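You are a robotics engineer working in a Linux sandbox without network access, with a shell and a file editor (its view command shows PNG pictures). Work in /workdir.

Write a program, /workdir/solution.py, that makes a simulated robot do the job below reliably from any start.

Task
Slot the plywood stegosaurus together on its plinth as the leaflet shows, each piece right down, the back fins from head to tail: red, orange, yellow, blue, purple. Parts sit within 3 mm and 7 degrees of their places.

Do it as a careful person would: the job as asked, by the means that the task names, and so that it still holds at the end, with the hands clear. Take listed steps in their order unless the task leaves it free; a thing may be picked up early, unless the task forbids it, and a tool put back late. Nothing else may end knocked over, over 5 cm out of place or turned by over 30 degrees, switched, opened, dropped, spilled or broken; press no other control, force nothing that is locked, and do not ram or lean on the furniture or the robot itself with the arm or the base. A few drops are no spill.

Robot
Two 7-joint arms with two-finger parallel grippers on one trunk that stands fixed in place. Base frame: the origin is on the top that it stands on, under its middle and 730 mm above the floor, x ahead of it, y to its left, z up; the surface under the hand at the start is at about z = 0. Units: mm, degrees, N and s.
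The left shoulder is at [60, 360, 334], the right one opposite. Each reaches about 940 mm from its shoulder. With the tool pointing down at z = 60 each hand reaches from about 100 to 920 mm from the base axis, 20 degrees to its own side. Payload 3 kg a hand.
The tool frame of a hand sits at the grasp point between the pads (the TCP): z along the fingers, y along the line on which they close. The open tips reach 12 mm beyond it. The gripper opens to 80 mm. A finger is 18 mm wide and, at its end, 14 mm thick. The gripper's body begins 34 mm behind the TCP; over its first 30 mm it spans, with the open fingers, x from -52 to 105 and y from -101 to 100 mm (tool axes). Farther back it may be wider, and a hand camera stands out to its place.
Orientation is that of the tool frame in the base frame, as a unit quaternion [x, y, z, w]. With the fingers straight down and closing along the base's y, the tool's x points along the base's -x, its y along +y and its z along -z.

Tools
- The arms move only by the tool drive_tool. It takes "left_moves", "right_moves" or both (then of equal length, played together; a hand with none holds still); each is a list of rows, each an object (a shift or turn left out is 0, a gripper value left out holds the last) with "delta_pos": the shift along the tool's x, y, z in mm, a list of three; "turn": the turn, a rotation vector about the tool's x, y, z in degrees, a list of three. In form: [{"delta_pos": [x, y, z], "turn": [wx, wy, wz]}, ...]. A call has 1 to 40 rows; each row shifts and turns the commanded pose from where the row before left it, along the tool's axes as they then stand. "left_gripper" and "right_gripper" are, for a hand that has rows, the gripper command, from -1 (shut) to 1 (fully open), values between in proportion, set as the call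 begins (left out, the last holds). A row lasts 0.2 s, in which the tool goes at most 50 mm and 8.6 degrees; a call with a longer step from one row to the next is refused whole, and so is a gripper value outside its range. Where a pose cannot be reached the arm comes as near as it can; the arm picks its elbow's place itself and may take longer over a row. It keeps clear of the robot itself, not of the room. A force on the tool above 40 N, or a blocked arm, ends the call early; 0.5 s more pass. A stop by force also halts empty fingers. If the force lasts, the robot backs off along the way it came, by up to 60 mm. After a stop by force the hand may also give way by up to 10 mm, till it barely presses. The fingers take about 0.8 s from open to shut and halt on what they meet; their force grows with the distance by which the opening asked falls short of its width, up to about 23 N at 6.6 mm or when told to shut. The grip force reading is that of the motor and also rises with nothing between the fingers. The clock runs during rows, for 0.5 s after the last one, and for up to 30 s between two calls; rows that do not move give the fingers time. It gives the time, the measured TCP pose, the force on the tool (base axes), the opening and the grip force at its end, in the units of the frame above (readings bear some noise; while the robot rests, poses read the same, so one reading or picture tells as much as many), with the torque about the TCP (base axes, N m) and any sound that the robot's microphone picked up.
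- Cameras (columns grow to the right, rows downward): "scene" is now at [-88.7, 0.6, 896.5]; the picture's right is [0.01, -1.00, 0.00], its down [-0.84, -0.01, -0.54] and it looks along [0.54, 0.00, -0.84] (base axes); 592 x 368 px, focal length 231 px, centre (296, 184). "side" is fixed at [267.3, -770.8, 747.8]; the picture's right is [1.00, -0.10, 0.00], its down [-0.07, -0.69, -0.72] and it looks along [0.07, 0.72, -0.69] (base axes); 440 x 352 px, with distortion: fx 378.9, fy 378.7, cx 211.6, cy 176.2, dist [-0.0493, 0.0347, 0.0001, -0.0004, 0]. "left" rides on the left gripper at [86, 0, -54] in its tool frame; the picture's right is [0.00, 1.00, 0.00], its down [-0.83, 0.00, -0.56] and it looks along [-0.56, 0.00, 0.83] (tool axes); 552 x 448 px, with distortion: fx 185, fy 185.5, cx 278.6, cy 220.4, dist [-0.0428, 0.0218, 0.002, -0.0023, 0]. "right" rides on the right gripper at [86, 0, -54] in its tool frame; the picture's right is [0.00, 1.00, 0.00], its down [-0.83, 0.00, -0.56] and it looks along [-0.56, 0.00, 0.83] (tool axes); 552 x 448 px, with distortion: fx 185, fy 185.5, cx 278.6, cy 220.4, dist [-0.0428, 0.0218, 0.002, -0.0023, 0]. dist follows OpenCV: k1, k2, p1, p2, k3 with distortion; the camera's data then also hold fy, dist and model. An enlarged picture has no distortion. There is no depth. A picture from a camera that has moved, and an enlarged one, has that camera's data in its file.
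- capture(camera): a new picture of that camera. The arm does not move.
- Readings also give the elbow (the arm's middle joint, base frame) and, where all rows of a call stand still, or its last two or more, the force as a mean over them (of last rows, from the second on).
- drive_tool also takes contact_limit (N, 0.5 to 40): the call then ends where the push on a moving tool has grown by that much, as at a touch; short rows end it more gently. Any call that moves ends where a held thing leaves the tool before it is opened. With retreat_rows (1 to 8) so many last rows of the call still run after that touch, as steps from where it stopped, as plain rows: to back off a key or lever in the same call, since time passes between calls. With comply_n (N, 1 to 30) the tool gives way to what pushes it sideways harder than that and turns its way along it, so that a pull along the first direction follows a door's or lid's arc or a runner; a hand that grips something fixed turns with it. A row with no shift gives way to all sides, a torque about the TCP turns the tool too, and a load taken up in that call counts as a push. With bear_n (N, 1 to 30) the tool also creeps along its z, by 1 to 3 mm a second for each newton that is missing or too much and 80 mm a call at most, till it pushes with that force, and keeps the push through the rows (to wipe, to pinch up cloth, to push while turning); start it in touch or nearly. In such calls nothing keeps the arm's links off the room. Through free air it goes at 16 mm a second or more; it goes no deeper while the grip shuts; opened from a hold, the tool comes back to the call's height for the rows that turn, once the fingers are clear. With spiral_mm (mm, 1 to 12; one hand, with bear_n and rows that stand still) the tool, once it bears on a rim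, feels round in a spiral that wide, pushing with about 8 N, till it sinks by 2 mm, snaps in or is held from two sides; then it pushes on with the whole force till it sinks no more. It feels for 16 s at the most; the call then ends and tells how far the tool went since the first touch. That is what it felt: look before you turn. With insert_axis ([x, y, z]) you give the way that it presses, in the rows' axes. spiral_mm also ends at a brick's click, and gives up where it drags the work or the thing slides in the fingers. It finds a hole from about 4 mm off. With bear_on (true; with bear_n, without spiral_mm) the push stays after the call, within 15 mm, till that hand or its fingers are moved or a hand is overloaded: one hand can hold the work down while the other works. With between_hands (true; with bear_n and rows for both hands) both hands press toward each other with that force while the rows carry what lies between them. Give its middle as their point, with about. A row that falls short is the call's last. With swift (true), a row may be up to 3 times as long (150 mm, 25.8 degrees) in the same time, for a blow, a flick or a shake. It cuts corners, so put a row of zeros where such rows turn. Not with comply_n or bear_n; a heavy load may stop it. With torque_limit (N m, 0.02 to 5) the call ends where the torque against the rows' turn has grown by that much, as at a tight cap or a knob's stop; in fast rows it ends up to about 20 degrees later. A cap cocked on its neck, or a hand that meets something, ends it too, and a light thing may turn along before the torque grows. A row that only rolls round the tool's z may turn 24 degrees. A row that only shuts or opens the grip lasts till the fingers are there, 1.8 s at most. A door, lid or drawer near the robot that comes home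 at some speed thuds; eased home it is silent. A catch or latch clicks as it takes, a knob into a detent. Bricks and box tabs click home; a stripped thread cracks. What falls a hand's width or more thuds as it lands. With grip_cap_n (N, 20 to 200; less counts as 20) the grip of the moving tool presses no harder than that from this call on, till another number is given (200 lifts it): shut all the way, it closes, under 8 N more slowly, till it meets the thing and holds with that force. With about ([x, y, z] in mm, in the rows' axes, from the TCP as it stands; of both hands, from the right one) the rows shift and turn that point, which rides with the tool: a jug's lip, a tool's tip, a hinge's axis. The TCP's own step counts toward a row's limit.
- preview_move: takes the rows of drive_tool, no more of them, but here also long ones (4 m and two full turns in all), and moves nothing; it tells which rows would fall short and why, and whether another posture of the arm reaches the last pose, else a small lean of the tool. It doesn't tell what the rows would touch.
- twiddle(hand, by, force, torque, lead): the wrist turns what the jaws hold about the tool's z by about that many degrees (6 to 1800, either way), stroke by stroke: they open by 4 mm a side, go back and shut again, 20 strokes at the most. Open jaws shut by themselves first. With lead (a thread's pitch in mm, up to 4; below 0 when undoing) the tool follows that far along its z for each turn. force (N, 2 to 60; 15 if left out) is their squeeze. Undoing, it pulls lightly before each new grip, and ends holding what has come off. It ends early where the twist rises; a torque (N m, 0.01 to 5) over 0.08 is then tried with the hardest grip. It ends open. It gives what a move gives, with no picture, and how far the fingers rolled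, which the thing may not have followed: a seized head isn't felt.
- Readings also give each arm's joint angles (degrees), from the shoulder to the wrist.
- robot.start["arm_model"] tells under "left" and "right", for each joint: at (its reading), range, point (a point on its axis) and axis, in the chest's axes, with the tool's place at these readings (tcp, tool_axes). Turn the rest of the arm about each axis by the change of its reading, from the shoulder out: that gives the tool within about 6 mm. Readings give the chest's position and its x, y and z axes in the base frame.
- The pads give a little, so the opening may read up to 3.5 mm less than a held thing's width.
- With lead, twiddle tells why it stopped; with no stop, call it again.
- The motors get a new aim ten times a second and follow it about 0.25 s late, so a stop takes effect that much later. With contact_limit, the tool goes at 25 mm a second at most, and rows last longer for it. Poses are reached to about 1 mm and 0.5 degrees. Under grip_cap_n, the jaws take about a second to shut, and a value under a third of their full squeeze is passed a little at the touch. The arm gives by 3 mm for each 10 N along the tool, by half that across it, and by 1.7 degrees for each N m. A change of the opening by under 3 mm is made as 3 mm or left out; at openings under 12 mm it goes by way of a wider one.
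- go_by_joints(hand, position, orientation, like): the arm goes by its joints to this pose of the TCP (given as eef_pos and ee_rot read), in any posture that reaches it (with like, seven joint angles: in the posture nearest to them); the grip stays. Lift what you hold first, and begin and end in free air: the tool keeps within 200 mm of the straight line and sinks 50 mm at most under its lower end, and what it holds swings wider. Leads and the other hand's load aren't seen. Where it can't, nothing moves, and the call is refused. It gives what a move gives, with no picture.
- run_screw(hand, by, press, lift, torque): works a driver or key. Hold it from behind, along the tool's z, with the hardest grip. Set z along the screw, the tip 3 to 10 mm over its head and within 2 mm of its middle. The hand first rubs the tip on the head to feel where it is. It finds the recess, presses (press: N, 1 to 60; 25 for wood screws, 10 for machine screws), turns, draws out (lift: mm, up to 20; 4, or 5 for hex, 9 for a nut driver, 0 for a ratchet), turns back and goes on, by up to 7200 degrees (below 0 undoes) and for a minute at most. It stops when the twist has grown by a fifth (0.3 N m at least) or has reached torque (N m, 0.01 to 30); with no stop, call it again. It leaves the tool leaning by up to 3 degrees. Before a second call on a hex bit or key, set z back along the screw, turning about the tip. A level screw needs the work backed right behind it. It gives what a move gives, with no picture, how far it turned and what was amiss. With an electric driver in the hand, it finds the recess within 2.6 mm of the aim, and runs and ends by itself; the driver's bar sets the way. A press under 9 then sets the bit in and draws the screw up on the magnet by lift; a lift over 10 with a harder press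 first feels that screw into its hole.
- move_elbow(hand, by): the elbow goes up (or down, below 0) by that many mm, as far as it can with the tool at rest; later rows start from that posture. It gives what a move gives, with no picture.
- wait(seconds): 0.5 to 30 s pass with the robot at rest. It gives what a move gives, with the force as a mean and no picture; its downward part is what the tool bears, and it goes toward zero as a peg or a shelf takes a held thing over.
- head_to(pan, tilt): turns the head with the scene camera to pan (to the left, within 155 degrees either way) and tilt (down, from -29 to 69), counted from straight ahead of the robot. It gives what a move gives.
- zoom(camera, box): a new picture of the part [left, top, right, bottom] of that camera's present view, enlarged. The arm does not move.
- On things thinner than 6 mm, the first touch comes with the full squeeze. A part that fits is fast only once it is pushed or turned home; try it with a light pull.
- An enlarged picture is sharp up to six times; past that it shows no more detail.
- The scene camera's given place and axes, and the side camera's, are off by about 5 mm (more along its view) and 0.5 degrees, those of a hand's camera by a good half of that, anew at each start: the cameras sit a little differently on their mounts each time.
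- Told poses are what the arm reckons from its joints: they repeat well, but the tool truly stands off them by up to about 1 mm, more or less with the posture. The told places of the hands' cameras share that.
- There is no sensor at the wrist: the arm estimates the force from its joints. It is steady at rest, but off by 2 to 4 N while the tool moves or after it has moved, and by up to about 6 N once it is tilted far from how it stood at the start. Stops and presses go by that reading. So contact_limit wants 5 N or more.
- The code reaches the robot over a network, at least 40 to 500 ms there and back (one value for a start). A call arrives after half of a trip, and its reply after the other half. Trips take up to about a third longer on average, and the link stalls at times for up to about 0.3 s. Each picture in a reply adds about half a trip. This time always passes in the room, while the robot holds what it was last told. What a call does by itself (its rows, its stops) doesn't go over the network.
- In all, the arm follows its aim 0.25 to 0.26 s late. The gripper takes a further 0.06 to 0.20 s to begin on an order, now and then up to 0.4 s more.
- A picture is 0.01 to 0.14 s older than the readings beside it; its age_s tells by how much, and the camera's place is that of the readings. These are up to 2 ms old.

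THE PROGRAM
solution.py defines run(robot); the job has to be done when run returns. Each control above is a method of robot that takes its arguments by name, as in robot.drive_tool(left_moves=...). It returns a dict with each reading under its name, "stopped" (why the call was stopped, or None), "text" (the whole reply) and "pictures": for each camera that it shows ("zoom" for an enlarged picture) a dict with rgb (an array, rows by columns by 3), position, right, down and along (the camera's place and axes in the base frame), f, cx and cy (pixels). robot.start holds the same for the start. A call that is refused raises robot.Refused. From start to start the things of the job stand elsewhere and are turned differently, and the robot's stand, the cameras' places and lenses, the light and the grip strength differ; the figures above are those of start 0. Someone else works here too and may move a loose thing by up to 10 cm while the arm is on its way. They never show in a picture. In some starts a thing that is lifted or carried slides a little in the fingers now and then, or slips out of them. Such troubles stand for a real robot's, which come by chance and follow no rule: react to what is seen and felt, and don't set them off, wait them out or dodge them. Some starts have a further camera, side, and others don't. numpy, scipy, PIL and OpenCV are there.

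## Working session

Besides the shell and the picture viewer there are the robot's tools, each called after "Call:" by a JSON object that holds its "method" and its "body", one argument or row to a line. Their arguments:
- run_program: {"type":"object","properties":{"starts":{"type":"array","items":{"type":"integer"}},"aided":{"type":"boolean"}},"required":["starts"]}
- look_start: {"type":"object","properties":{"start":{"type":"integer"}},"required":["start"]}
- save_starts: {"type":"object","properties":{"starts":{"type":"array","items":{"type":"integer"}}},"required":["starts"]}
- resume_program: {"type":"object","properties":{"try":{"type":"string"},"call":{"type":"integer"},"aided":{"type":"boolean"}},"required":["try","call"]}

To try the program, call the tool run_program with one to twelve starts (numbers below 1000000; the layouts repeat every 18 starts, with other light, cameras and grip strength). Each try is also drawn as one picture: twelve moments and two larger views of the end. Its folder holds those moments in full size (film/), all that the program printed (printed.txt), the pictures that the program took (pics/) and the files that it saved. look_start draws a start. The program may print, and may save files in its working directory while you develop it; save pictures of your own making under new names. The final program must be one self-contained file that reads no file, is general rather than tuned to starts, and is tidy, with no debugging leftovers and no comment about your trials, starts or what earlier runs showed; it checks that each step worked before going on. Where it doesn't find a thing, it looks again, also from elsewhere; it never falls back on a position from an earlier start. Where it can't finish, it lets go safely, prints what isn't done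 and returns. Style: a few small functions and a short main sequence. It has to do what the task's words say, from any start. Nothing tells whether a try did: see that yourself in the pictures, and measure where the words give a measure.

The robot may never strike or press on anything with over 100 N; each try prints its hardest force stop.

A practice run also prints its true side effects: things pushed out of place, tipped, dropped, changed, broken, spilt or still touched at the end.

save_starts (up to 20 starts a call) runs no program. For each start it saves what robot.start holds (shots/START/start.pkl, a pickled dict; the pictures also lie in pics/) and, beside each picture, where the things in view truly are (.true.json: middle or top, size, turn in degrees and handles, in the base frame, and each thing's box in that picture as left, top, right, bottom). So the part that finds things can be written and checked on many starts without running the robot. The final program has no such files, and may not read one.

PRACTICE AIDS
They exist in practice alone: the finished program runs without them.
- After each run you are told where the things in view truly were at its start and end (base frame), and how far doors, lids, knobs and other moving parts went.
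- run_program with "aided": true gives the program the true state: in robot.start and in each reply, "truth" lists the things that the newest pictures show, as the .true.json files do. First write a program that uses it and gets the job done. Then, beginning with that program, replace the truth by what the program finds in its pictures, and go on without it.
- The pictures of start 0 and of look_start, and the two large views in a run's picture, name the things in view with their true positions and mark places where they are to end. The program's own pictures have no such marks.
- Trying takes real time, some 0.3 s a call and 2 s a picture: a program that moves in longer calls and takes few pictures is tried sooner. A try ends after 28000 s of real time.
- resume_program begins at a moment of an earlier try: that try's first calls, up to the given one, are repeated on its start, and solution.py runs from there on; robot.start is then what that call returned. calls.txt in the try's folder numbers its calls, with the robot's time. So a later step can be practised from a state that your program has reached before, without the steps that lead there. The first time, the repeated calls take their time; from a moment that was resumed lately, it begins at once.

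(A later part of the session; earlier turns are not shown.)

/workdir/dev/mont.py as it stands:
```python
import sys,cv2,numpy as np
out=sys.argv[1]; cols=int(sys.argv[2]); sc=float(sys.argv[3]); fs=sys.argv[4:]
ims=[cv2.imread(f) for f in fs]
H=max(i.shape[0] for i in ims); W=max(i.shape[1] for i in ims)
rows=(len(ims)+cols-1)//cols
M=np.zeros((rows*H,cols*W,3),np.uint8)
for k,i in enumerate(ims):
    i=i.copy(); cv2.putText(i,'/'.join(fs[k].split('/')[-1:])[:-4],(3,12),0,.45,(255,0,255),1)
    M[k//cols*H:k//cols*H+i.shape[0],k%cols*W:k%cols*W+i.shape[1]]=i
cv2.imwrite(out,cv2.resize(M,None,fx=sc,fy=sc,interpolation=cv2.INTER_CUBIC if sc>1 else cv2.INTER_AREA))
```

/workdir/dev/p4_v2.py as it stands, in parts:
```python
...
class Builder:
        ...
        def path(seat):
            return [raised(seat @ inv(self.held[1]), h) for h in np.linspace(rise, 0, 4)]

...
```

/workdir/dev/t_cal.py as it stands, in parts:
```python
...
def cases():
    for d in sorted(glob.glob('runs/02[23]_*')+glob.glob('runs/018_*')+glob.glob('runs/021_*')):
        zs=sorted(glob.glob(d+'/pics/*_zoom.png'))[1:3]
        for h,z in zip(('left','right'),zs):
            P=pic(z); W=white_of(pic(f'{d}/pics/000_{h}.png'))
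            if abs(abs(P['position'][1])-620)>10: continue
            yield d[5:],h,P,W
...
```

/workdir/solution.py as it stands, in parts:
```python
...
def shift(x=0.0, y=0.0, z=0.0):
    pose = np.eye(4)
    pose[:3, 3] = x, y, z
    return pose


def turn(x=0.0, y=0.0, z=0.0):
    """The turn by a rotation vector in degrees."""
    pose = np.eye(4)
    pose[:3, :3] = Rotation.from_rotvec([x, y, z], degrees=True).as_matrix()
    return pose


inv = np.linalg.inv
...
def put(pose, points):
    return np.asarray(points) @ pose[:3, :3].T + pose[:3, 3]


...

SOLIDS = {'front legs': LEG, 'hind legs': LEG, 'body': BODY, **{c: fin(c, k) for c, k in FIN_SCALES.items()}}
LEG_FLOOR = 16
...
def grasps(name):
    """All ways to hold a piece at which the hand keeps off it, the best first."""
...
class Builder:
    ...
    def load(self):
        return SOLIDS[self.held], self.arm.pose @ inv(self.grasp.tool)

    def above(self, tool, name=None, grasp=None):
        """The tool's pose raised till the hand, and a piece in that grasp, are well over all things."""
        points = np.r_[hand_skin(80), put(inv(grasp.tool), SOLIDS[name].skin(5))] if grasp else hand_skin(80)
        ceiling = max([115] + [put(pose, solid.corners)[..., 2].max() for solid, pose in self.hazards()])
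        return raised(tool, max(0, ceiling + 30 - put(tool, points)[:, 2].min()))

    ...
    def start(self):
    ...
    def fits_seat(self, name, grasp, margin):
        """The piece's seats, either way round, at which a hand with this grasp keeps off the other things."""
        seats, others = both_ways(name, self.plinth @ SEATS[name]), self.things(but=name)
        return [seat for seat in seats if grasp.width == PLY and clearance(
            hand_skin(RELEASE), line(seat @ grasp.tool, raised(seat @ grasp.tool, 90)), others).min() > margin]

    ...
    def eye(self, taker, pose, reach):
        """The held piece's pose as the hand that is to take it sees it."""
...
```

Call:
{"method": "run_program", "body": {
  "starts": [96,97,98,99,104,105,106,107,108,109,110,111]
}}

```text
start 96: the program ran to its end; ended at 794 s after 633 calls; force stops 0; side effects: none; picture: runs/055_start96/film.png
truly, at the start (base frame, mm): leg piece middle [309.0, 113.0, 62.0], turned 10.0 degrees; leg piece middle [319.0, 58.0, 62.0], turned 10.0 degrees; stegosaurus body middle [409.0, -97.0, 57.0], turned -90.0 degrees; red back fin middle [216.0, -433.0, 38.0], turned -18.0 degrees; orange back fin middle [176.0, -559.0, 42.0], turned -18.0 degrees; yellow back fin middle [203.0, -475.0, 46.0], turned -18.0 degrees; blue back fin middle [229.0, -391.0, 44.0], turned -18.0 degrees; purple back fin middle [189.0, -517.0, 40.0], turned -18.0 degrees; stegosaurus leaflet middle [594.0, 84.0, 133.0], turned -93.0 degrees; body rack middle [409.0, -94.0, 12.0], turned 0.0 degrees; slate plinth middle [290.0, -150.0, 15.0], turned -90.0 degrees; star type block middle [140.0, -930.0, 12.0], turned -90.0 degrees; leg rack middle [314.0, 86.0, 12.0], turned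 -80.0 degrees; letter o type block middle [240.0, -930.0, 12.0], turned -90.0 degrees; letter t type block middle [140.0, -1005.0, 12.0], turned -90.0 degrees; star type block middle [240.0, -1005.0, 12.0], turned -90.0 degrees
truly, at the end (base frame, mm): leg piece middle [290.0, -200.0, 66.0], turned 0.0 degrees; leg piece middle [290.0, -100.0, 66.0], turned 0.0 degrees; stegosaurus body middle [290.0, -153.0, 120.0], turned -90.0 degrees; red back fin middle [290.0, -66.0, 136.0], turned 0.0 degrees; orange back fin middle [290.0, -108.0, 159.0], turned 0.0 degrees; yellow back fin middle [290.0, -150.0, 169.0], turned 0.0 degrees; blue back fin middle [290.0, -193.0, 161.0], turned 0.0 degrees; purple back fin middle [290.0, -235.0, 138.0], turned 0.0 degrees; fin rack middle [202.0, -476.0, 12.0], turned -108.0 degrees
The stegosaurus is built.

start 97: the program ran to its end; ended at 827 s after 556 calls; force stops 0; side effects: none; picture: runs/055_start97/film.png
truly, at the start (base frame, mm): leg piece middle [235.0, 192.0, 62.0], turned 26.0 degrees; leg piece middle [259.0, 141.0, 62.0], turned 26.0 degrees; stegosaurus body middle [382.0, 28.0, 57.0], turned -94.0 degrees; red back fin middle [314.0, -324.0, 38.0], turned -5.0 degrees; orange back fin middle [302.0, -456.0, 42.0], turned -5.0 degrees; yellow back fin middle [310.0, -368.0, 46.0], turned -5.0 degrees; blue back fin middle [318.0, -280.0, 44.0], turned -5.0 degrees; purple back fin middle [306.0, -412.0, 40.0], turned -5.0 degrees; fin rack middle [310.0, -368.0, 12.0], turned -95.0 degrees; stegosaurus leaflet middle [555.0, 227.0, 133.0], turned -89.0 degrees; body rack middle [382.0, 31.0, 12.0], turned -4.0 degrees; letter p type block middle [290.0, -830.0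, 12.0], turned -90.0 degrees
truly, at the end (base frame, mm): leg piece middle [240.0, -100.0, 66.0], turned -180.0 degrees; leg piece middle [240.0, 0.0, 66.0], turned 0.0 degrees; stegosaurus body middle [240.0, -53.0, 120.0], turned -90.0 degrees; red back fin middle [241.0, 34.0, 136.0], turned 1.0 degrees; orange back fin middle [240.0, -8.0, 159.0], turned 0.0 degrees; yellow back fin middle [240.0, -50.0, 169.0], turned 0.0 degrees; blue back fin middle [240.0, -92.0, 161.0], turned 0.0 degrees; purple back fin middle [240.0, -134.0, 138.0], turned 0.0 degrees; letter p type block middle [290.0, -830.0, 12.0], turned -90.0 degrees; letter o type block middle [190.0, -830.0, 12.0], turned -90.0 degrees; fin rack middle [310.0, -368.0, 12.0], turned -95.0 degrees; letter d type block middle [290.0, -905.0, 12.0], turned -90.0 degrees
The stegosaurus is built.

start 98: the program ran to its end; ended at 1411 s after 959 calls; force stops 0; side effects: none; picture: runs/055_start98/film.png
truly, at the start (base frame, mm): leg piece middle [257.0, 372.0, 62.0], turned 21.0 degrees; leg piece middle [277.0, 320.0, 62.0], turned 21.0 degrees; stegosaurus body middle [446.0, -44.0, 57.0], turned -102.0 degrees; red back fin middle [252.0, -175.0, 38.0], turned 26.0 degrees; orange back fin middle [311.0, -294.0, 42.0], turned 26.0 degrees; yellow back fin middle [272.0, -215.0, 46.0], turned 26.0 degrees; blue back fin middle [233.0, -136.0, 44.0], turned 26.0 degrees; purple back fin middle [291.0, -254.0, 40.0], turned 26.0 degrees; stegosaurus leaflet middle [558.0, 365.0, 133.0], turned -92.0 degrees; body rack middle [447.0, -41.0, 12.0], turned -12.0 degrees; fin rack middle [272.0, -215.0, 12.0], turned -64.0 degrees
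truly, at the end (base frame, mm): leg piece middle [290.0, 0.0, 66.0], turned 0.0 degrees; leg piece middle [290.0, 100.0, 66.0], turned 0.0 degrees; stegosaurus body middle [290.0, 47.0, 120.0], turned -90.0 degrees; red back fin middle [290.0, 134.0, 136.0], turned 179.0 degrees; orange back fin middle [290.0, 92.0, 159.0], turned 0.0 degrees; yellow back fin middle [290.0, 50.0, 169.0], turned 0.0 degrees; blue back fin middle [290.0, 8.0, 161.0], turned -180.0 degrees; purple back fin middle [290.0, -34.0, 138.0], turned 0.0 degrees; letter p type block middle [340.0, -730.0, 12.0], turned -90.0 degrees; letter o type block middle [240.0, -730.0, 12.0], turned -90.0 degrees; letter d type block middle [340.0, -805.0, 12.0], turned -90.0 degrees; star type block middle [240.0, -805.0, 12.0], turned -90.0 degrees; star type block middle [140.0, -730.0, 12.0], turned -90.0 degrees; letter n type block middle [340.0, -880.0, 12.0], turned -90.0 degrees; letter t type block middle [140.0, -805.0, 12.0], turned -90.0 degrees; stegosaurus leaflet middle [558.0, 365.0, 133.0], turned -92.0 degrees
Setback red - it slipped out of the fingers
The red fin has to wait: no hand gets at it
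Setback yellow - it had to be shoved into the open
Setback yellow - its seat is not where it was seen
Setback yellow - its seat is not where it was seen
Setback red - it is not where it was seen
The stegosaurus is built.

start 99: the program ran to its end; ended at 691 s after 543 calls; force stops 0; side effects: none; picture: runs/055_start99/film.png
truly, at the start (base frame, mm): leg piece middle [325.0, 344.0, 62.0], turned 1.0 degrees; leg piece middle [326.0, 288.0, 62.0], turned 1.0 degrees; stegosaurus body middle [419.0, 57.0, 57.0], turned -82.0 degrees; red back fin middle [249.0, -233.0, 38.0], turned 13.0 degrees; orange back fin middle [279.0, -362.0, 42.0], turned 13.0 degrees; yellow back fin middle [259.0, -276.0, 46.0], turned 13.0 degrees; blue back fin middle [239.0, -191.0, 44.0], turned 13.0 degrees; purple back fin middle [269.0, -319.0, 40.0], turned 13.0 degrees; stegosaurus leaflet middle [581.0, 277.0, 133.0], turned -91.0 degrees; leg rack middle [325.0, 316.0, 12.0], turned -89.0 degrees; body rack middle [419.0, 59.0, 12.0], turned 8.0 degrees; fin rack middle [259.0, -276.0, 12.0], turned -77.0 degrees
truly, at the end (base frame, mm): leg piece middle [290.0, 100.0, 66.0], turned 0.0 degrees; leg piece middle [290.0, 0.0, 66.0], turned 0.0 degrees; stegosaurus body middle [290.0, 47.0, 120.0], turned -90.0 degrees; red back fin middle [290.0, 134.0, 136.0], turned 0.0 degrees; orange back fin middle [290.0, 92.0, 159.0], turned 0.0 degrees; yellow back fin middle [290.0, 50.0, 169.0], turned 0.0 degrees; blue back fin middle [290.0, 8.0, 161.0], turned 0.0 degrees; purple back fin middle [290.0, -34.0, 138.0], turned 0.0 degrees; letter p type block middle [340.0, -730.0, 12.0], turned -90.0 degrees; letter o type block middle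 [240.0, -730.0, 12.0], turned -90.0 degrees; letter d type block middle [340.0, -805.0, 12.0], turned -90.0 degrees; star type block middle [240.0, -805.0, 12.0], turned -90.0 degrees; star type block middle [140.0, -730.0, 12.0], turned -90.0 degrees; letter n type block middle [340.0, -880.0, 12.0], turned -90.0 degrees; letter t type block middle [140.0, -805.0, 12.0], turned -90.0 degrees; letter u type block middle [240.0, -880.0, 12.0], turned -90.0 degrees
The stegosaurus is built.

start 104: the program ran to its end; ended at 878 s after 559 calls; force stops 0; side effects: none; picture: runs/055_start104/film.png
truly, at the start (base frame, mm): leg piece middle [213.0, 215.0, 62.0], turned 23.0 degrees; leg piece middle [235.0, 163.0, 62.0], turned 23.0 degrees; stegosaurus body middle [402.0, -75.0, 57.0], turned -91.0 degrees; red back fin middle [278.0, -332.0, 38.0], turned 6.0 degrees; orange back fin middle [292.0, -464.0, 42.0], turned 6.0 degrees; yellow back fin middle [283.0, -376.0, 46.0], turned 6.0 degrees; blue back fin middle [273.0, -289.0, 44.0], turned 6.0 degrees; purple back fin middle [288.0, -420.0, 40.0], turned 6.0 degrees; fin rack middle [283.0, -376.0, 12.0], turned -84.0 degrees; body rack middle [402.0, -73.0, 12.0], turned -1.0 degrees; slate plinth middle [290.0, -50.0, 15.0], turned -90.0 degrees; stegosaurus leaflet middle [572.0, 282.0, 133.0], turned -92.0 degrees
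truly, at the end (base frame, mm): leg piece middle [290.0, 0.0, 66.0], turned 0.0 degrees; leg piece middle [290.0, -100.0, 66.0], turned 0.0 degrees; stegosaurus body middle [290.0, -52.0, 120.0], turned -90.0 degrees; red back fin middle [290.0, 34.0, 136.0], turned 0.0 degrees; orange back fin middle [290.0, -7.0, 159.0], turned 0.0 degrees; yellow back fin middle [290.0, -50.0, 169.0], turned 0.0 degrees; blue back fin middle [290.0, -92.0, 161.0], turned 1.0 degrees; purple back fin middle [291.0, -134.0, 138.0], turned 1.0 degrees; letter p type block middle [340.0, -830.0, 12.0], turned -90.0 degrees; letter o type block middle [240.0, -830.0, 12.0], turned -90.0 degrees; fin rack middle [283.0, -376.0, 12.0], turned -84.0 degrees; star type block middle [140.0, -830.0, 12.0], turned -90.0 degrees; letter d type block middle [340.0, -905.0, 12.0], turned -90.0 degrees; star type block middle [240.0, -905.0, 12.0], turned -90.0 degrees
Setback front legs - it is not where it was seen
The stegosaurus is built.

start 105: the program ran to its end; ended at 873 s after 604 calls; force stops 0; side effects: none; picture: runs/055_start105/film.png
truly, at the start (base frame, mm): leg piece middle [286.0, 377.0, 62.0], turned 38.0 degrees; leg piece middle [321.0, 333.0, 62.0], turned 38.0 degrees; stegosaurus body middle [435.0, 14.0, 57.0], turned -81.0 degrees; red back fin middle [257.0, -180.0, 38.0], turned -19.0 degrees; orange back fin middle [214.0, -304.0, 42.0], turned -19.0 degrees; yellow back fin middle [243.0, -221.0, 46.0], turned -19.0 degrees; blue back fin middle [271.0, -138.0, 44.0], turned -19.0 degrees; purple back fin middle [228.0, -263.0, 40.0], turned -19.0 degrees; stegosaurus leaflet middle [584.0, 337.0, 133.0], turned -92.0 degrees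; body rack middle [435.0, 16.0, 12.0], turned 9.0 degrees; fin rack middle [243.0, -221.0, 12.0], turned -109.0 degrees; leg rack middle [304.0, 355.0, 12.0], turned -52.0 degrees; slate plinth middle [290.0, 50.0, 15.0], turned -90.0 degrees
truly, at the end (base frame, mm): leg piece middle [291.0, 100.0, 66.0], turned 0.0 degrees; leg piece middle [290.0, 0.0, 66.0], turned 0.0 degrees; stegosaurus body middle [290.0, 48.0, 120.0], turned -90.0 degrees; red back fin middle [291.0, 134.0, 136.0], turned 1.0 degrees; orange back fin middle [291.0, 92.0, 159.0], turned 0.0 degrees; yellow back fin middle [291.0, 50.0, 169.0], turned 0.0 degrees; blue back fin middle [290.0, 8.0, 161.0], turned 0.0 degrees; purple back fin middle [290.0, -34.0, 138.0], turned 0.0 degrees; letter p type block middle [340.0, -730.0, 12.0], turned -90.0 degrees; letter o type block middle [240.0, -730.0, 12.0], turned -90.0 degrees; letter d type block middle [340.0, -805.0, 12.0], turned -90.0 degrees; star type block middle [240.0, -805.0, 12.0], turned -90.0 degrees; star type block middle [140.0, -730.0, 12.0], turned -90.0 degrees; letter n type block middle [340.0, -880.0, 12.0], turned -90.0 degrees; letter t type block middle [140.0, -805.0, 12.0], turned -90.0 degrees; leg rack middle [304.0, 355.0, 12.0], turned -52.0 degrees
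Setback front legs - it slipped out of the fingers
Setback front legs - the left hand did not get there (stopped in row 22 (left hand): the force on the tool changed by as much as was asked; the commanded pose now lies on the row's line, as far along as the tool got)
The stegosaurus is built.

start 106: the program ran to its end; ended at 699 s after 554 calls; force stops 0; side effects: none; picture: runs/055_start106/film.png
truly, at the start (base frame, mm): leg piece middle [307.0, 352.0, 62.0], turned -10.0 degrees; leg piece middle [297.0, 296.0, 62.0], turned -10.0 degrees; stegosaurus body middle [429.0, 39.0, 57.0], turned -94.0 degrees; red back fin middle [278.0, -126.0, 38.0], turned -10.0 degrees; orange back fin middle [255.0, -256.0, 42.0], turned -10.0 degrees; yellow back fin middle [271.0, -169.0, 46.0], turned -10.0 degrees; blue back fin middle [286.0, -83.0, 44.0], turned -10.0 degrees; purple back fin middle [263.0, -213.0, 40.0], turned -10.0 degrees; stegosaurus leaflet middle [575.0, 352.0, 133.0], turned -89.0 degrees; leg rack middle [302.0, 324.0, 12.0], turned -100.0 degrees; body rack middle [429.0, 42.0, 12.0], turned -4.0 degrees; slate plinth middle [290.0, 100.0, 15.0], turned -90.0 degrees; fin rack middle [271.0, -169.0, 12.0], turned -100.0 degrees
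truly, at the end (base frame, mm): leg piece middle [290.0, 150.0, 66.0], turned 0.0 degrees; leg piece middle [290.0, 50.0, 66.0], turned 180.0 degrees; stegosaurus body middle [290.0, 98.0, 120.0], turned -91.0 degrees; red back fin middle [291.0, 184.0, 136.0], turned -1.0 degrees; orange back fin middle [291.0, 142.0, 159.0], turned -1.0 degrees; yellow back fin middle [290.0, 100.0, 169.0], turned -1.0 degrees; blue back fin middle [289.0, 58.0, 161.0], turned -1.0 degrees; purple back fin middle [288.0, 16.0, 138.0], turned 0.0 degrees; letter p type block middle [340.0, -680.0, 12.0], turned -90.0 degrees; letter o type block middle [240.0, -680.0, 12.0], turned -90.0 degrees; letter d type block middle [340.0, -755.0, 12.0], turned -90.0 degrees; star type block middle [240.0, -755.0, 12.0], turned -90.0 degrees; star type block middle [140.0, -680.0, 12.0], turned -90.0 degrees; letter n type block middle [340.0, -830.0, 12.0], turned -90.0 degrees; letter u type block middle [240.0, -830.0, 12.0], turned -90.0 degrees; letter t type block middle [140.0, -755.0, 12.0], turned -90.0 degrees
The stegosaurus is built.

start 107: the program ran to its end; ended at 1067 s after 610 calls; force stops 0; side effects: none; picture: runs/055_start107/film.png
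truly, at the start (base frame, mm): leg piece middle [203.0, 256.0, 62.0], turned 24.0 degrees; leg piece middle [226.0, 205.0, 62.0], turned 24.0 degrees; stegosaurus body middle [379.0, 28.0, 57.0], turned -87.0 degrees; red back fin middle [303.0, -223.0, 38.0], turned -7.0 degrees; orange back fin middle [286.0, -354.0, 42.0], turned -7.0 degrees; yellow back fin middle [297.0, -266.0, 46.0], turned -7.0 degrees; blue back fin middle [308.0, -179.0, 44.0], turned -7.0 degrees; purple back fin middle [292.0, -310.0, 40.0], turned -7.0 degrees; stegosaurus leaflet middle [543.0, 217.0, 133.0], turned -86.0 degrees; fin rack middle [297.0, -266.0, 12.0], turned -97.0 degrees; body rack middle [379.0, 30.0, 12.0], turned 3.0 degrees
truly, at the end (base frame, mm): leg piece middle [240.0, -50.0, 66.0], turned 0.0 degrees; leg piece middle [240.0, 50.0, 66.0], turned 0.0 degrees; stegosaurus body middle [240.0, -2.0, 120.0], turned -91.0 degrees; red back fin middle [240.0, 84.0, 136.0], turned -1.0 degrees; orange back fin middle [240.0, 42.0, 159.0], turned 0.0 degrees; yellow back fin middle [240.0, 0.0, 169.0], turned -1.0 degrees; blue back fin middle [240.0, -42.0, 161.0], turned -1.0 degrees; purple back fin middle [239.0, -84.0, 138.0], turned -180.0 degrees; letter p type block middle [290.0, -780.0, 12.0], turned -90.0 degrees; letter o type block middle [190.0, -780.0, 12.0], turned -90.0 degrees; letter d type block middle [290.0, -855.0, 12.0], turned -90.0 degrees; star type block middle [190.0, -855.0, 12.0], turned -90.0 degrees
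Setback purple - it slipped out of the fingers
The stegosaurus is built.

start 108: the program ran to its end; ended at 760 s after 572 calls; force stops 0; side effects: none; picture: runs/055_start108/film.png
truly, at the start (base frame, mm): leg piece middle [231.0, 245.0, 62.0], turned 16.0 degrees; leg piece middle [246.0, 191.0, 62.0], turned 16.0 degrees; stegosaurus body middle [426.0, 14.0, 57.0], turned -83.0 degrees; red back fin middle [321.0, -295.0, 38.0], turned 17.0 degrees; orange back fin middle [359.0, -421.0, 42.0], turned 17.0 degrees; yellow back fin middle [333.0, -337.0, 46.0], turned 17.0 degrees; blue back fin middle [308.0, -252.0, 44.0], turned 17.0 degrees; purple back fin middle [346.0, -379.0, 40.0], turned 17.0 degrees; stegosaurus leaflet middle [597.0, 265.0, 133.0], turned -94.0 degrees; body rack middle [426.0, 16.0, 12.0], turned 7.0 degrees; fin rack middle [333.0, -337.0, 12.0], turned -73.0 degrees; slate plinth middle [290.0, -50.0, 15.0], turned -90.0 degrees
truly, at the end (base frame, mm): leg piece middle [290.0, -100.0, 66.0], turned 0.0 degrees; leg piece middle [290.0, 0.0, 66.0], turned 0.0 degrees; stegosaurus body middle [290.0, -52.0, 120.0], turned -90.0 degrees; red back fin middle [290.0, 34.0, 136.0], turned 1.0 degrees; orange back fin middle [290.0, -8.0, 159.0], turned 0.0 degrees; yellow back fin middle [290.0, -50.0, 169.0], turned 0.0 degrees; blue back fin middle [291.0, -92.0, 161.0], turned 1.0 degrees; purple back fin middle [291.0, -134.0, 138.0], turned 0.0 degrees; letter p type block middle [340.0, -830.0, 12.0], turned -90.0 degrees; letter o type block middle [240.0, -830.0, 12.0], turned -90.0 degrees; star type block middle [140.0, -830.0, 12.0], turned -90.0 degrees; fin rack middle [334.0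, -337.0, 12.0], turned -73.0 degrees; letter d type block middle [340.0, -905.0, 12.0], turned -90.0 degrees; star type block middle [240.0, -905.0, 12.0], turned -90.0 degrees
The stegosaurus is built.

start 109: the program ran to its end; ended at 741 s after 558 calls; force stops 0; side effects: none; picture: runs/055_start109/film.png
truly, at the start (base frame, mm): leg piece middle [209.0, 182.0, 62.0], turned 16.0 degrees; leg piece middle [224.0, 128.0, 62.0], turned 16.0 degrees; stegosaurus body middle [436.0, -38.0, 57.0], turned -87.0 degrees; red back fin middle [347.0, -336.0, 38.0], turned -26.0 degrees; orange back fin middle [288.0, -455.0, 42.0], turned -26.0 degrees; yellow back fin middle [327.0, -376.0, 46.0], turned -26.0 degrees; blue back fin middle [366.0, -297.0, 44.0], turned -26.0 degrees; purple back fin middle [308.0, -415.0, 40.0], turned -26.0 degrees; stegosaurus leaflet middle [607.0, 206.0, 133.0], turned -90.0 degrees; fin rack middle [327.0, -376.0, 12.0], turned -116.0 degrees; body rack middle [436.0, -35.0, 12.0], turned 3.0 degrees
truly, at the end (base frame, mm): leg piece middle [290.0, -100.0, 66.0], turned 0.0 degrees; leg piece middle [290.0, 0.0, 66.0], turned 0.0 degrees; stegosaurus body middle [290.0, -52.0, 120.0], turned -90.0 degrees; red back fin middle [290.0, 34.0, 136.0], turned 0.0 degrees; orange back fin middle [290.0, -8.0, 159.0], turned 0.0 degrees; yellow back fin middle [290.0, -49.0, 169.0], turned 0.0 degrees; blue back fin middle [289.0, -91.0, 161.0], turned -1.0 degrees; purple back fin middle [289.0, -133.0, 138.0], turned 0.0 degrees; letter p type block middle [340.0, -830.0, 12.0], turned -90.0 degrees; letter o type block middle [240.0, -830.0, 12.0], turned -90.0 degrees; fin rack middle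 [328.0, -374.0, 12.0], turned -116.0 degrees; star type block middle [140.0, -830.0, 12.0], turned -90.0 degrees; letter d type block middle [340.0, -905.0, 12.0], turned -90.0 degrees; star type block middle [240.0, -905.0, 12.0], turned -90.0 degrees
The stegosaurus is built.

start 110: the program ran to its end; ended at 792 s after 530 calls; force stops 0; side effects: none; picture: runs/055_start110/film.png
truly, at the start (base frame, mm): leg piece middle [194.0, 189.0, 62.0], turned 19.0 degrees; leg piece middle [212.0, 136.0, 62.0], turned 19.0 degrees; stegosaurus body middle [411.0, 2.0, 57.0], turned -91.0 degrees; red back fin middle [274.0, -312.0, 38.0], turned -13.0 degrees; orange back fin middle [243.0, -440.0, 42.0], turned -13.0 degrees; yellow back fin middle [263.0, -354.0, 46.0], turned -13.0 degrees; blue back fin middle [284.0, -269.0, 44.0], turned -13.0 degrees; purple back fin middle [253.0, -397.0, 40.0], turned -13.0 degrees; stegosaurus leaflet middle [591.0, 256.0, 133.0], turned -93.0 degrees; body rack middle [411.0, 5.0, 12.0], turned -1.0 degrees; fin rack middle [263.0, -354.0, 12.0], turned -103.0 degrees; slate plinth middle [290.0, -50.0, 15.0], turned -90.0 degrees
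truly, at the end (base frame, mm): leg piece middle [290.0, -100.0, 66.0], turned 0.0 degrees; leg piece middle [290.0, 0.0, 66.0], turned 0.0 degrees; stegosaurus body middle [290.0, -52.0, 120.0], turned -91.0 degrees; red back fin middle [291.0, 34.0, 136.0], turned 1.0 degrees; orange back fin middle [290.0, -7.0, 159.0], turned -1.0 degrees; yellow back fin middle [290.0, -49.0, 169.0], turned -1.0 degrees; blue back fin middle [289.0, -92.0, 161.0], turned -1.0 degrees; purple back fin middle [289.0, -134.0, 138.0], turned -1.0 degrees; letter p type block middle [340.0, -830.0, 12.0], turned -90.0 degrees; letter o type block middle [240.0, -830.0, 12.0], turned -90.0 degrees; fin rack middle [263.0, -355.0, 12.0], turned -103.0 degrees; star type block middle [140.0, -830.0, 12.0], turned -90.0 degrees; letter d type block middle [340.0, -905.0, 12.0], turned -90.0 degrees; star type block middle [240.0, -905.0, 12.0], turned -90.0 degrees
The stegosaurus is built.

start 111: the program ran to its end; ended at 778 s after 578 calls; force stops 0; side effects: none; picture: runs/055_start111/film.png
truly, at the start (base frame, mm): leg piece middle [131.0, 203.0, 62.0], turned 12.0 degrees; leg piece middle [144.0, 148.0, 62.0], turned 12.0 degrees; stegosaurus body middle [385.0, -74.0, 57.0], turned -89.0 degrees; red back fin middle [293.0, -371.0, 38.0], turned 6.0 degrees; orange back fin middle [306.0, -503.0, 42.0], turned 6.0 degrees; yellow back fin middle [297.0, -415.0, 46.0], turned 6.0 degrees; blue back fin middle [288.0, -328.0, 44.0], turned 6.0 degrees; purple back fin middle [302.0, -459.0, 40.0], turned 6.0 degrees; stegosaurus leaflet middle [552.0, 217.0, 133.0], turned -92.0 degrees; fin rack middle [297.0, -415.0, 12.0], turned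 -84.0 degrees; body rack middle [385.0, -71.0, 12.0], turned 1.0 degrees
truly, at the end (base frame, mm): leg piece middle [240.0, -150.0, 66.0], turned 0.0 degrees; leg piece middle [240.0, -50.0, 66.0], turned 0.0 degrees; stegosaurus body middle [240.0, -103.0, 120.0], turned -91.0 degrees; red back fin middle [241.0, -16.0, 136.0], turned -1.0 degrees; orange back fin middle [240.0, -58.0, 159.0], turned -1.0 degrees; yellow back fin middle [240.0, -100.0, 169.0], turned -1.0 degrees; blue back fin middle [239.0, -142.0, 161.0], turned -1.0 degrees; purple back fin middle [238.0, -184.0, 138.0], turned -1.0 degrees; fin rack middle [297.0, -415.0, 12.0], turned -84.0 degrees; letter p type block middle [290.0, -880.0, 12.0], turned -90.0 degrees; letter o type block middle [190.0, -880.0, 12.0], turned -90.0 degrees
The stegosaurus is built.
```

```bash
cd /workdir; ls runs/055_start98/pics | grep png | tr '\n' ' ' | sed 's/_zoom.png//g'
```

```text
000_left.png 000_right.png 000_scene.png 000_side.png 002 015 018 030 034 036 037 039 050 059 068 078 1003 1006 1009 100 1012 104 119 128 131 134 137 154 156 173 175 189 192 213 217 229 237 239 243 245 255 258 268 271 284 291 294 297 299 313 316 323 327 355 358 376 379 383 386 403 406 419 427 429 433 435 448 451 479 482 491 494 497 500 517 520 535 543 545 553 555 578 586 589 593 596 605 608 616 619 622 625 633 636 650 662 664 667 669 682 685 704 707 721 732 734 737 739 752 755 766 769 779 786 788 791 793 807 810 820 823 826 829 843 859 862 871 874 877 880 899 902 914 925 936 939 958 971 973 976 979 992 995 
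```

View /workdir/runs/055_start98/film.png

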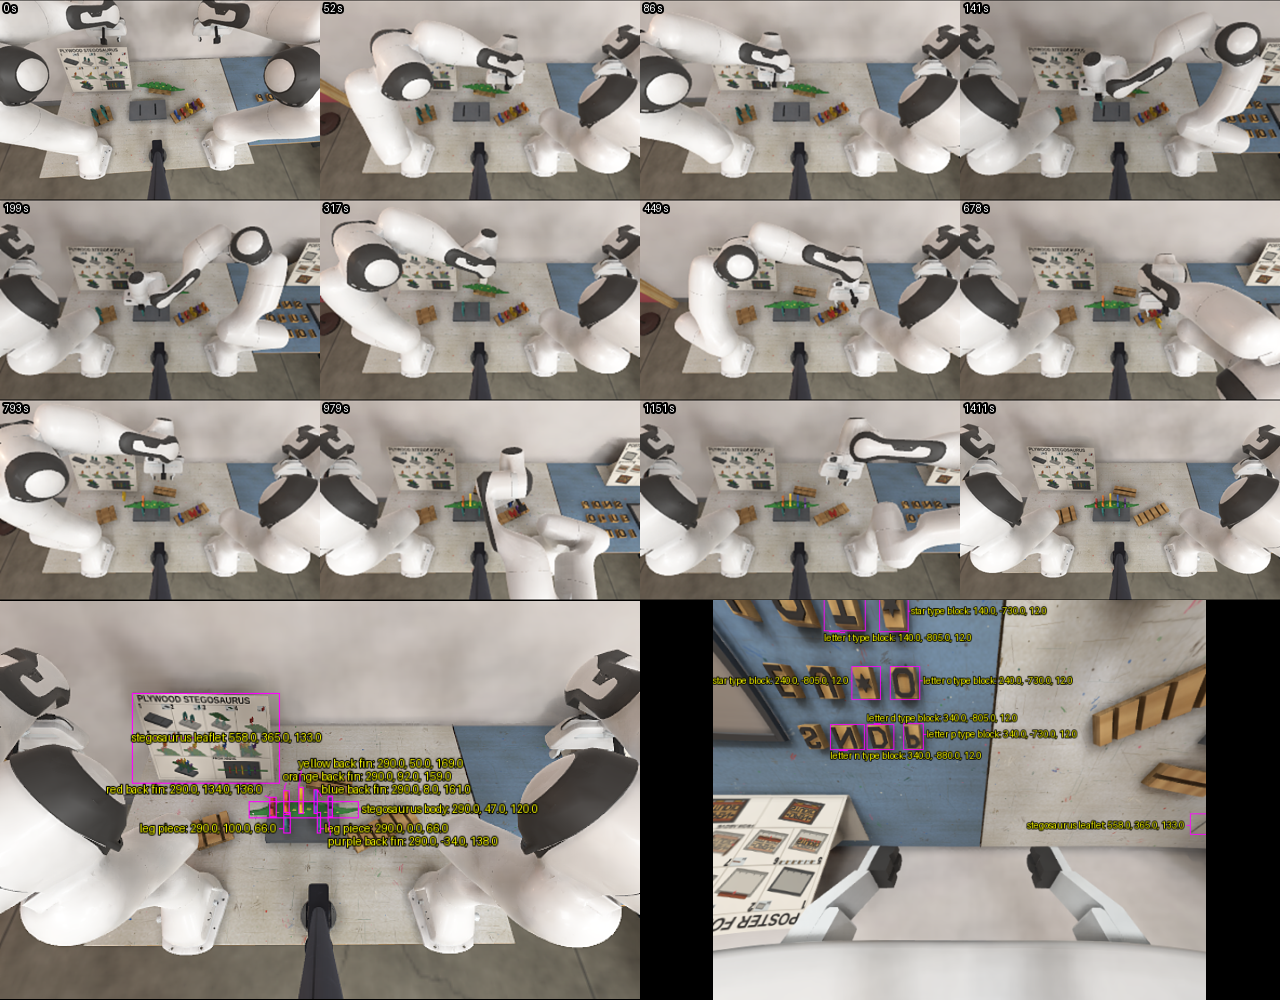

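```bash
cd /workdir; P=runs/055_start98/pics; python dev/mont.py /tmp/m.png 5 0.65 $(for n in 376 383 403 479 491 497 517 520 535 543 545 553 555 578 586 593 605 616 633 636 650 662 664 667 669; do echo $P/${n}_zoom.png; done)
```

```text
(no output)
```

View /tmp/m.png

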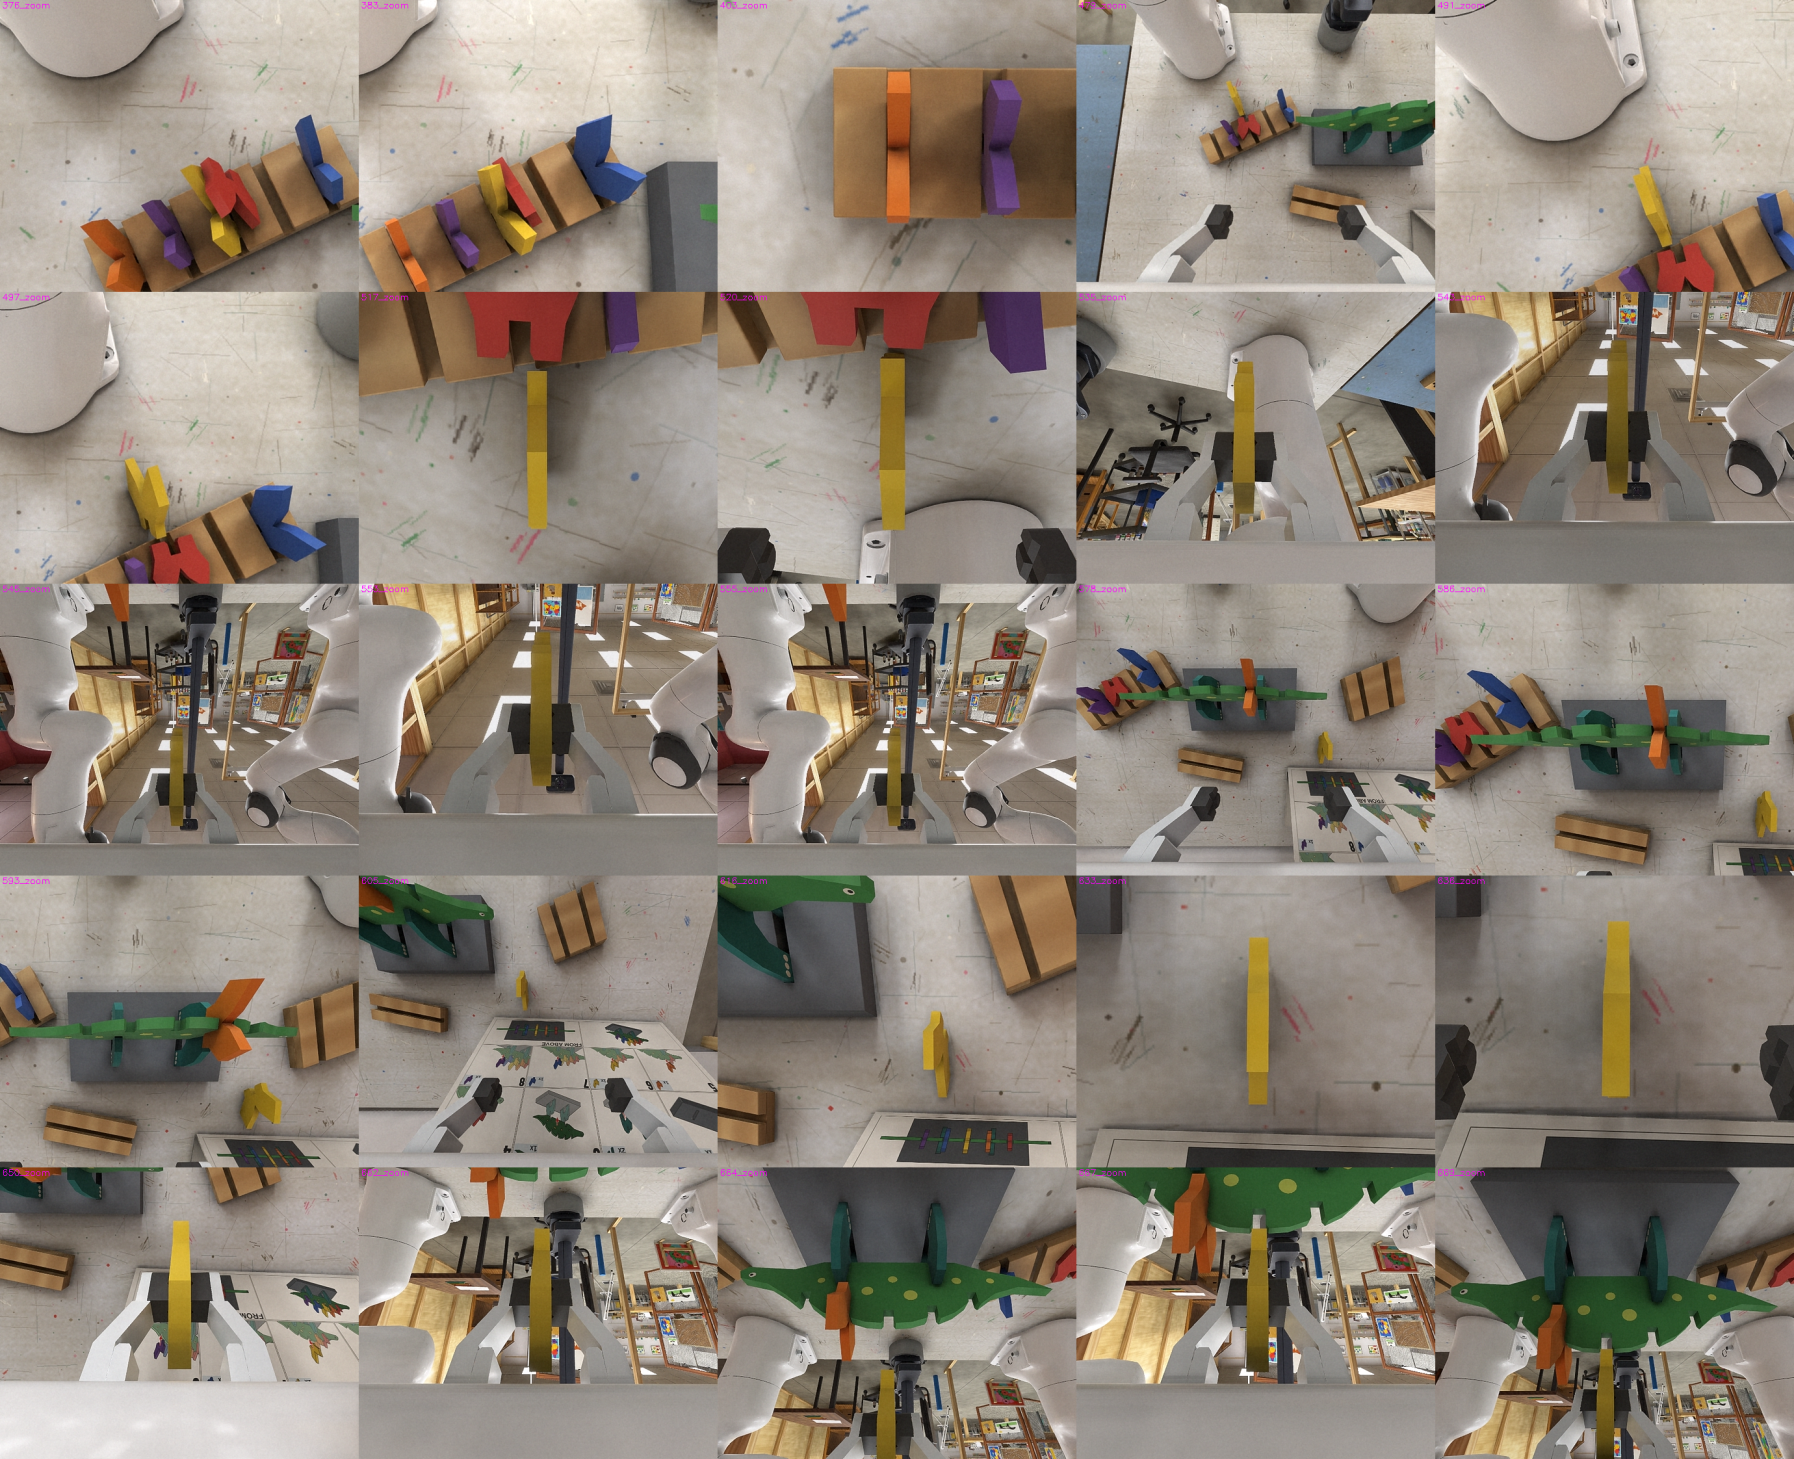

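```bash
cd /workdir; for n in 545 664 669; do cat runs/055_start98/pics/${n}_zoom.json; echo; done; cat > /tmp/t.py <<'EOF'
import sys,time,pickle,glob; sys.path.insert(0,'/workdir')
from solution import *
np.set_printoptions(precision=1,suppress=True,linewidth=200)
class R: start=pickle.load(open('shots/90/start.pkl','rb'))
b=Builder(R()); b.plinth=shift(290,50)@turn(z=-90)
M=b.cameras[b.arm].mount; names=list(SOLIDS)
for name in ('hind legs','body','red','yellow'):
    b.seated=names[:names.index(name)]
    rows={}
    for g in grasps(name):
        for seat in b.fits_seat(name,g,1.5)[:1]:
            top=b.above(seat@g.tool,name,g); eye=top@M
            l=put(inv(eye),seat[:3,3]); key=(round(np.degrees(np.arcsin(eye[2,2]))/5)*5)
            rows.setdefault(key,[]).append((round(np.degrees(np.arctan2(l[1],l[2]))),round((top-seat@g.tool)[2,3]),g.dislike))
    print(name)
    for k in sorted(rows): print('  elevation',k,len(rows[k]),'angles',sorted({r[0] for r in rows[k]}),'lift',max(r[1] for r in rows[k]),'dislike',min(r[2] for r in rows[k]))
EOF
python /tmp/t.py
```

```text
{"position": [388.2, 49.2, 242.7], "right": [-0.0009, -1.0, 0.0044], "down": [0.326, 0.0038, 0.9453], "along": [-0.9453, 0.0023, 0.326], "f": 193.0, "cx": 275.8, "cy": 239.3, "age_s": 0.024}
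{"position": [411.4, 50.3, 268.0], "right": [0.0107, -0.9999, -0.0001], "down": [-0.4401, -0.0048, 0.8979], "along": [-0.8979, -0.0096, -0.4402], "f": 250.1, "cx": 265.2, "cy": 310.2, "age_s": 0.042}
{"position": [412.8, 50.0, 221.0], "right": [0.0098, -0.9999, 0.0086], "down": [-0.4395, 0.0034, 0.8982], "along": [-0.8982, -0.0126, -0.4395], "f": 232.4, "cx": 267.2, "cy": 278.4, "age_s": 0.025}
hind legs
  elevation -85 3 angles [2, 3, 10] lift 129 dislike 2.0
  elevation -80 4 angles [0, 10, 12, 13] lift 129 dislike 0.5
  elevation -70 3 angles [-9, -8, 20] lift 129 dislike 3.5
  elevation -65 4 angles [-11, 20, 22, 23] lift 129 dislike 2.0
  elevation -60 1 angles [-11] lift 129 dislike 5.0
  elevation -55 7 angles [-19, -18, -16, -13, 30] lift 129 dislike 0.0
  elevation -50 4 angles [-21, 29, 32, 33] lift 129 dislike 3.5
  elevation -45 1 angles [-21] lift 129 dislike 3.5
  elevation -40 3 angles [-24, -23, 40] lift 129 dislike 6.0
  elevation -35 2 angles [42, 43] lift 129 dislike 6.0
  elevation -30 1 angles [-32] lift 129 dislike 2.0
  elevation -25 2 angles [-35, -34] lift 129 dislike 4.5
  elevation -15 1 angles [-44] lift 129 dislike 3.5
  elevation -10 3 angles [-47, -46, -42] lift 129 dislike 3.0
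  elevation 0 1 angles [-57] lift 129 dislike 5.0
  elevation 5 2 angles [-61, -60] lift 129 dislike 4.5
  elevation 15 1 angles [-74] lift 142 dislike 6.5
body
  elevation -85 2 angles [-9] lift 70 dislike 8.0
  elevation -70 6 angles [-18, -7, -1] lift 70 dislike 1.5
  elevation -55 6 angles [-15, -10, -5] lift 70 dislike 0.0
  elevation -40 6 angles [-19, -14, -3] lift 70 dislike 3.0
  elevation -25 1 angles [-11] lift 70 dislike 9.5
red
  elevation -90 1 angles [16] lift 85 dislike 10.0
  elevation -85 3 angles [3, 8, 13] lift 85 dislike 0.0
  elevation -80 2 angles [-1, 11] lift 85 dislike 1.5
  elevation -75 1 angles [7] lift 85 dislike 11.0
  elevation -70 5 angles [-6, -5, 4, 16] lift 85 dislike 1.5
  elevation -65 2 angles [-9, 19] lift 85 dislike 3.0
  elevation -60 1 angles [-1] lift 85 dislike 9.5
  elevation -55 7 angles [-14, -12, -4, 25] lift 85 dislike 1.0
  elevation -50 3 angles [-18, 28] lift 87 dislike 4.5
  elevation -45 1 angles [-10] lift 85 dislike 8.0
  elevation -40 5 angles [-23, -22, -13, 34] lift 90 dislike 2.5
  elevation -35 4 angles [-27, 37, 38] lift 108 dislike 5.5
  elevation -30 1 angles [-19] lift 85 dislike 6.5
  elevation -25 3 angles [-32, -21, 45] lift 118 dislike 1.5
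  elevation -20 3 angles [-37, 50] lift 139 dislike 7.5
  elevation -15 1 angles [-28] lift 85 dislike 5.0
  elevation -10 2 angles [-32, 58] lift 162 dislike 3.0
  elevation -5 1 angles [63] lift 179 dislike 8.0
  elevation 0 1 angles [-43] lift 104 dislike 3.5
  elevation 5 1 angles [-49] lift 116 dislike 4.5
  elevation 15 1 angles [-61] lift 126 dislike 5.0
  elevation 20 2 angles [-68] lift 137 dislike 6.0
  elevation 30 1 angles [-81] lift 141 dislike 6.5
  elevation 35 3 angles [-90, -89, -88] lift 159 dislike 7.0
  elevation 45 1 angles [-105] lift 157 dislike 8.0
yellow
  elevation -85 4 angles [2, 3, 8] lift 84 dislike 0.0
  elevation -80 4 angles [-1, 10, 11, 12] lift 84 dislike 1.5
  elevation -75 1 angles [7] lift 84 dislike 11.0
  elevation -70 5 angles [-6, -5, 4, 16] lift 84 dislike 1.5
  elevation -65 4 angles [-9, 19, 20] lift 84 dislike 3.0
  elevation -60 1 angles [-1] lift 84 dislike 9.5
  elevation -55 7 angles [-15, -14, -4, -3, 25] lift 84 dislike 1.0
  elevation -50 4 angles [-18, 27, 28] lift 88 dislike 4.0
  elevation -45 1 angles [-10] lift 84 dislike 8.0
  elevation -40 5 angles [-23, -13, -11, 34] lift 89 dislike 3.0
  elevation -35 3 angles [37, 38] lift 100 dislike 5.5
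  elevation -30 1 angles [-19] lift 84 dislike 6.5
  elevation -25 4 angles [-22, -21, -20, 45] lift 117 dislike 1.5
  elevation -20 3 angles [49, 50] lift 140 dislike 7.0
  elevation -15 1 angles [-28] lift 84 dislike 5.0
  elevation -10 4 angles [-32, -31, 58] lift 161 dislike 3.0
  elevation -5 3 angles [63, 64] lift 181 dislike 8.0
  elevation 0 1 angles [-43] lift 103 dislike 3.5
  elevation 5 4 angles [-50, -49, -48, 72] lift 197 dislike 4.5
  elevation 15 1 angles [-61] lift 125 dislike 5.0
  elevation 20 3 angles [-68, -67] lift 138 dislike 5.5
  elevation 30 1 angles [-80] lift 140 dislike 6.5
  elevation 35 3 angles [-89, -88, -87] lift 151 dislike 7.0
  elevation 45 1 angles [-104] lift 156 dislike 8.0
  elevation 50 3 angles [-115, -114, -113] lift 168 dislike 8.5
  elevation 60 1 angles [-131] lift 168 dislike 9.5
```

```bash
cd /workdir && cmp solution.py dev/final_v3.py && echo same && wc -l solution.py && python -m py_compile solution.py && echo ok && grep -nE "open\(|pickle|truth|np\.load|imread|imwrite|start [0-9]|trial" solution.py; ls runs | tail -14
```

```text
same
1660 solution.py
ok
784:            trial = (via + spread * rng.normal(size=7)).clip(*self.arm.limits)
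785:            way = np.r_[np.linspace(start, trial, 14), np.linspace(trial, goal, 14)]
790:                best, via, worst = total, trial, excess.max()
054_start206
054_start207
055_start104
055_start105
055_start106
055_start107
055_start108
055_start109
055_start110
055_start111
055_start96
055_start97
055_start98
055_start99
```

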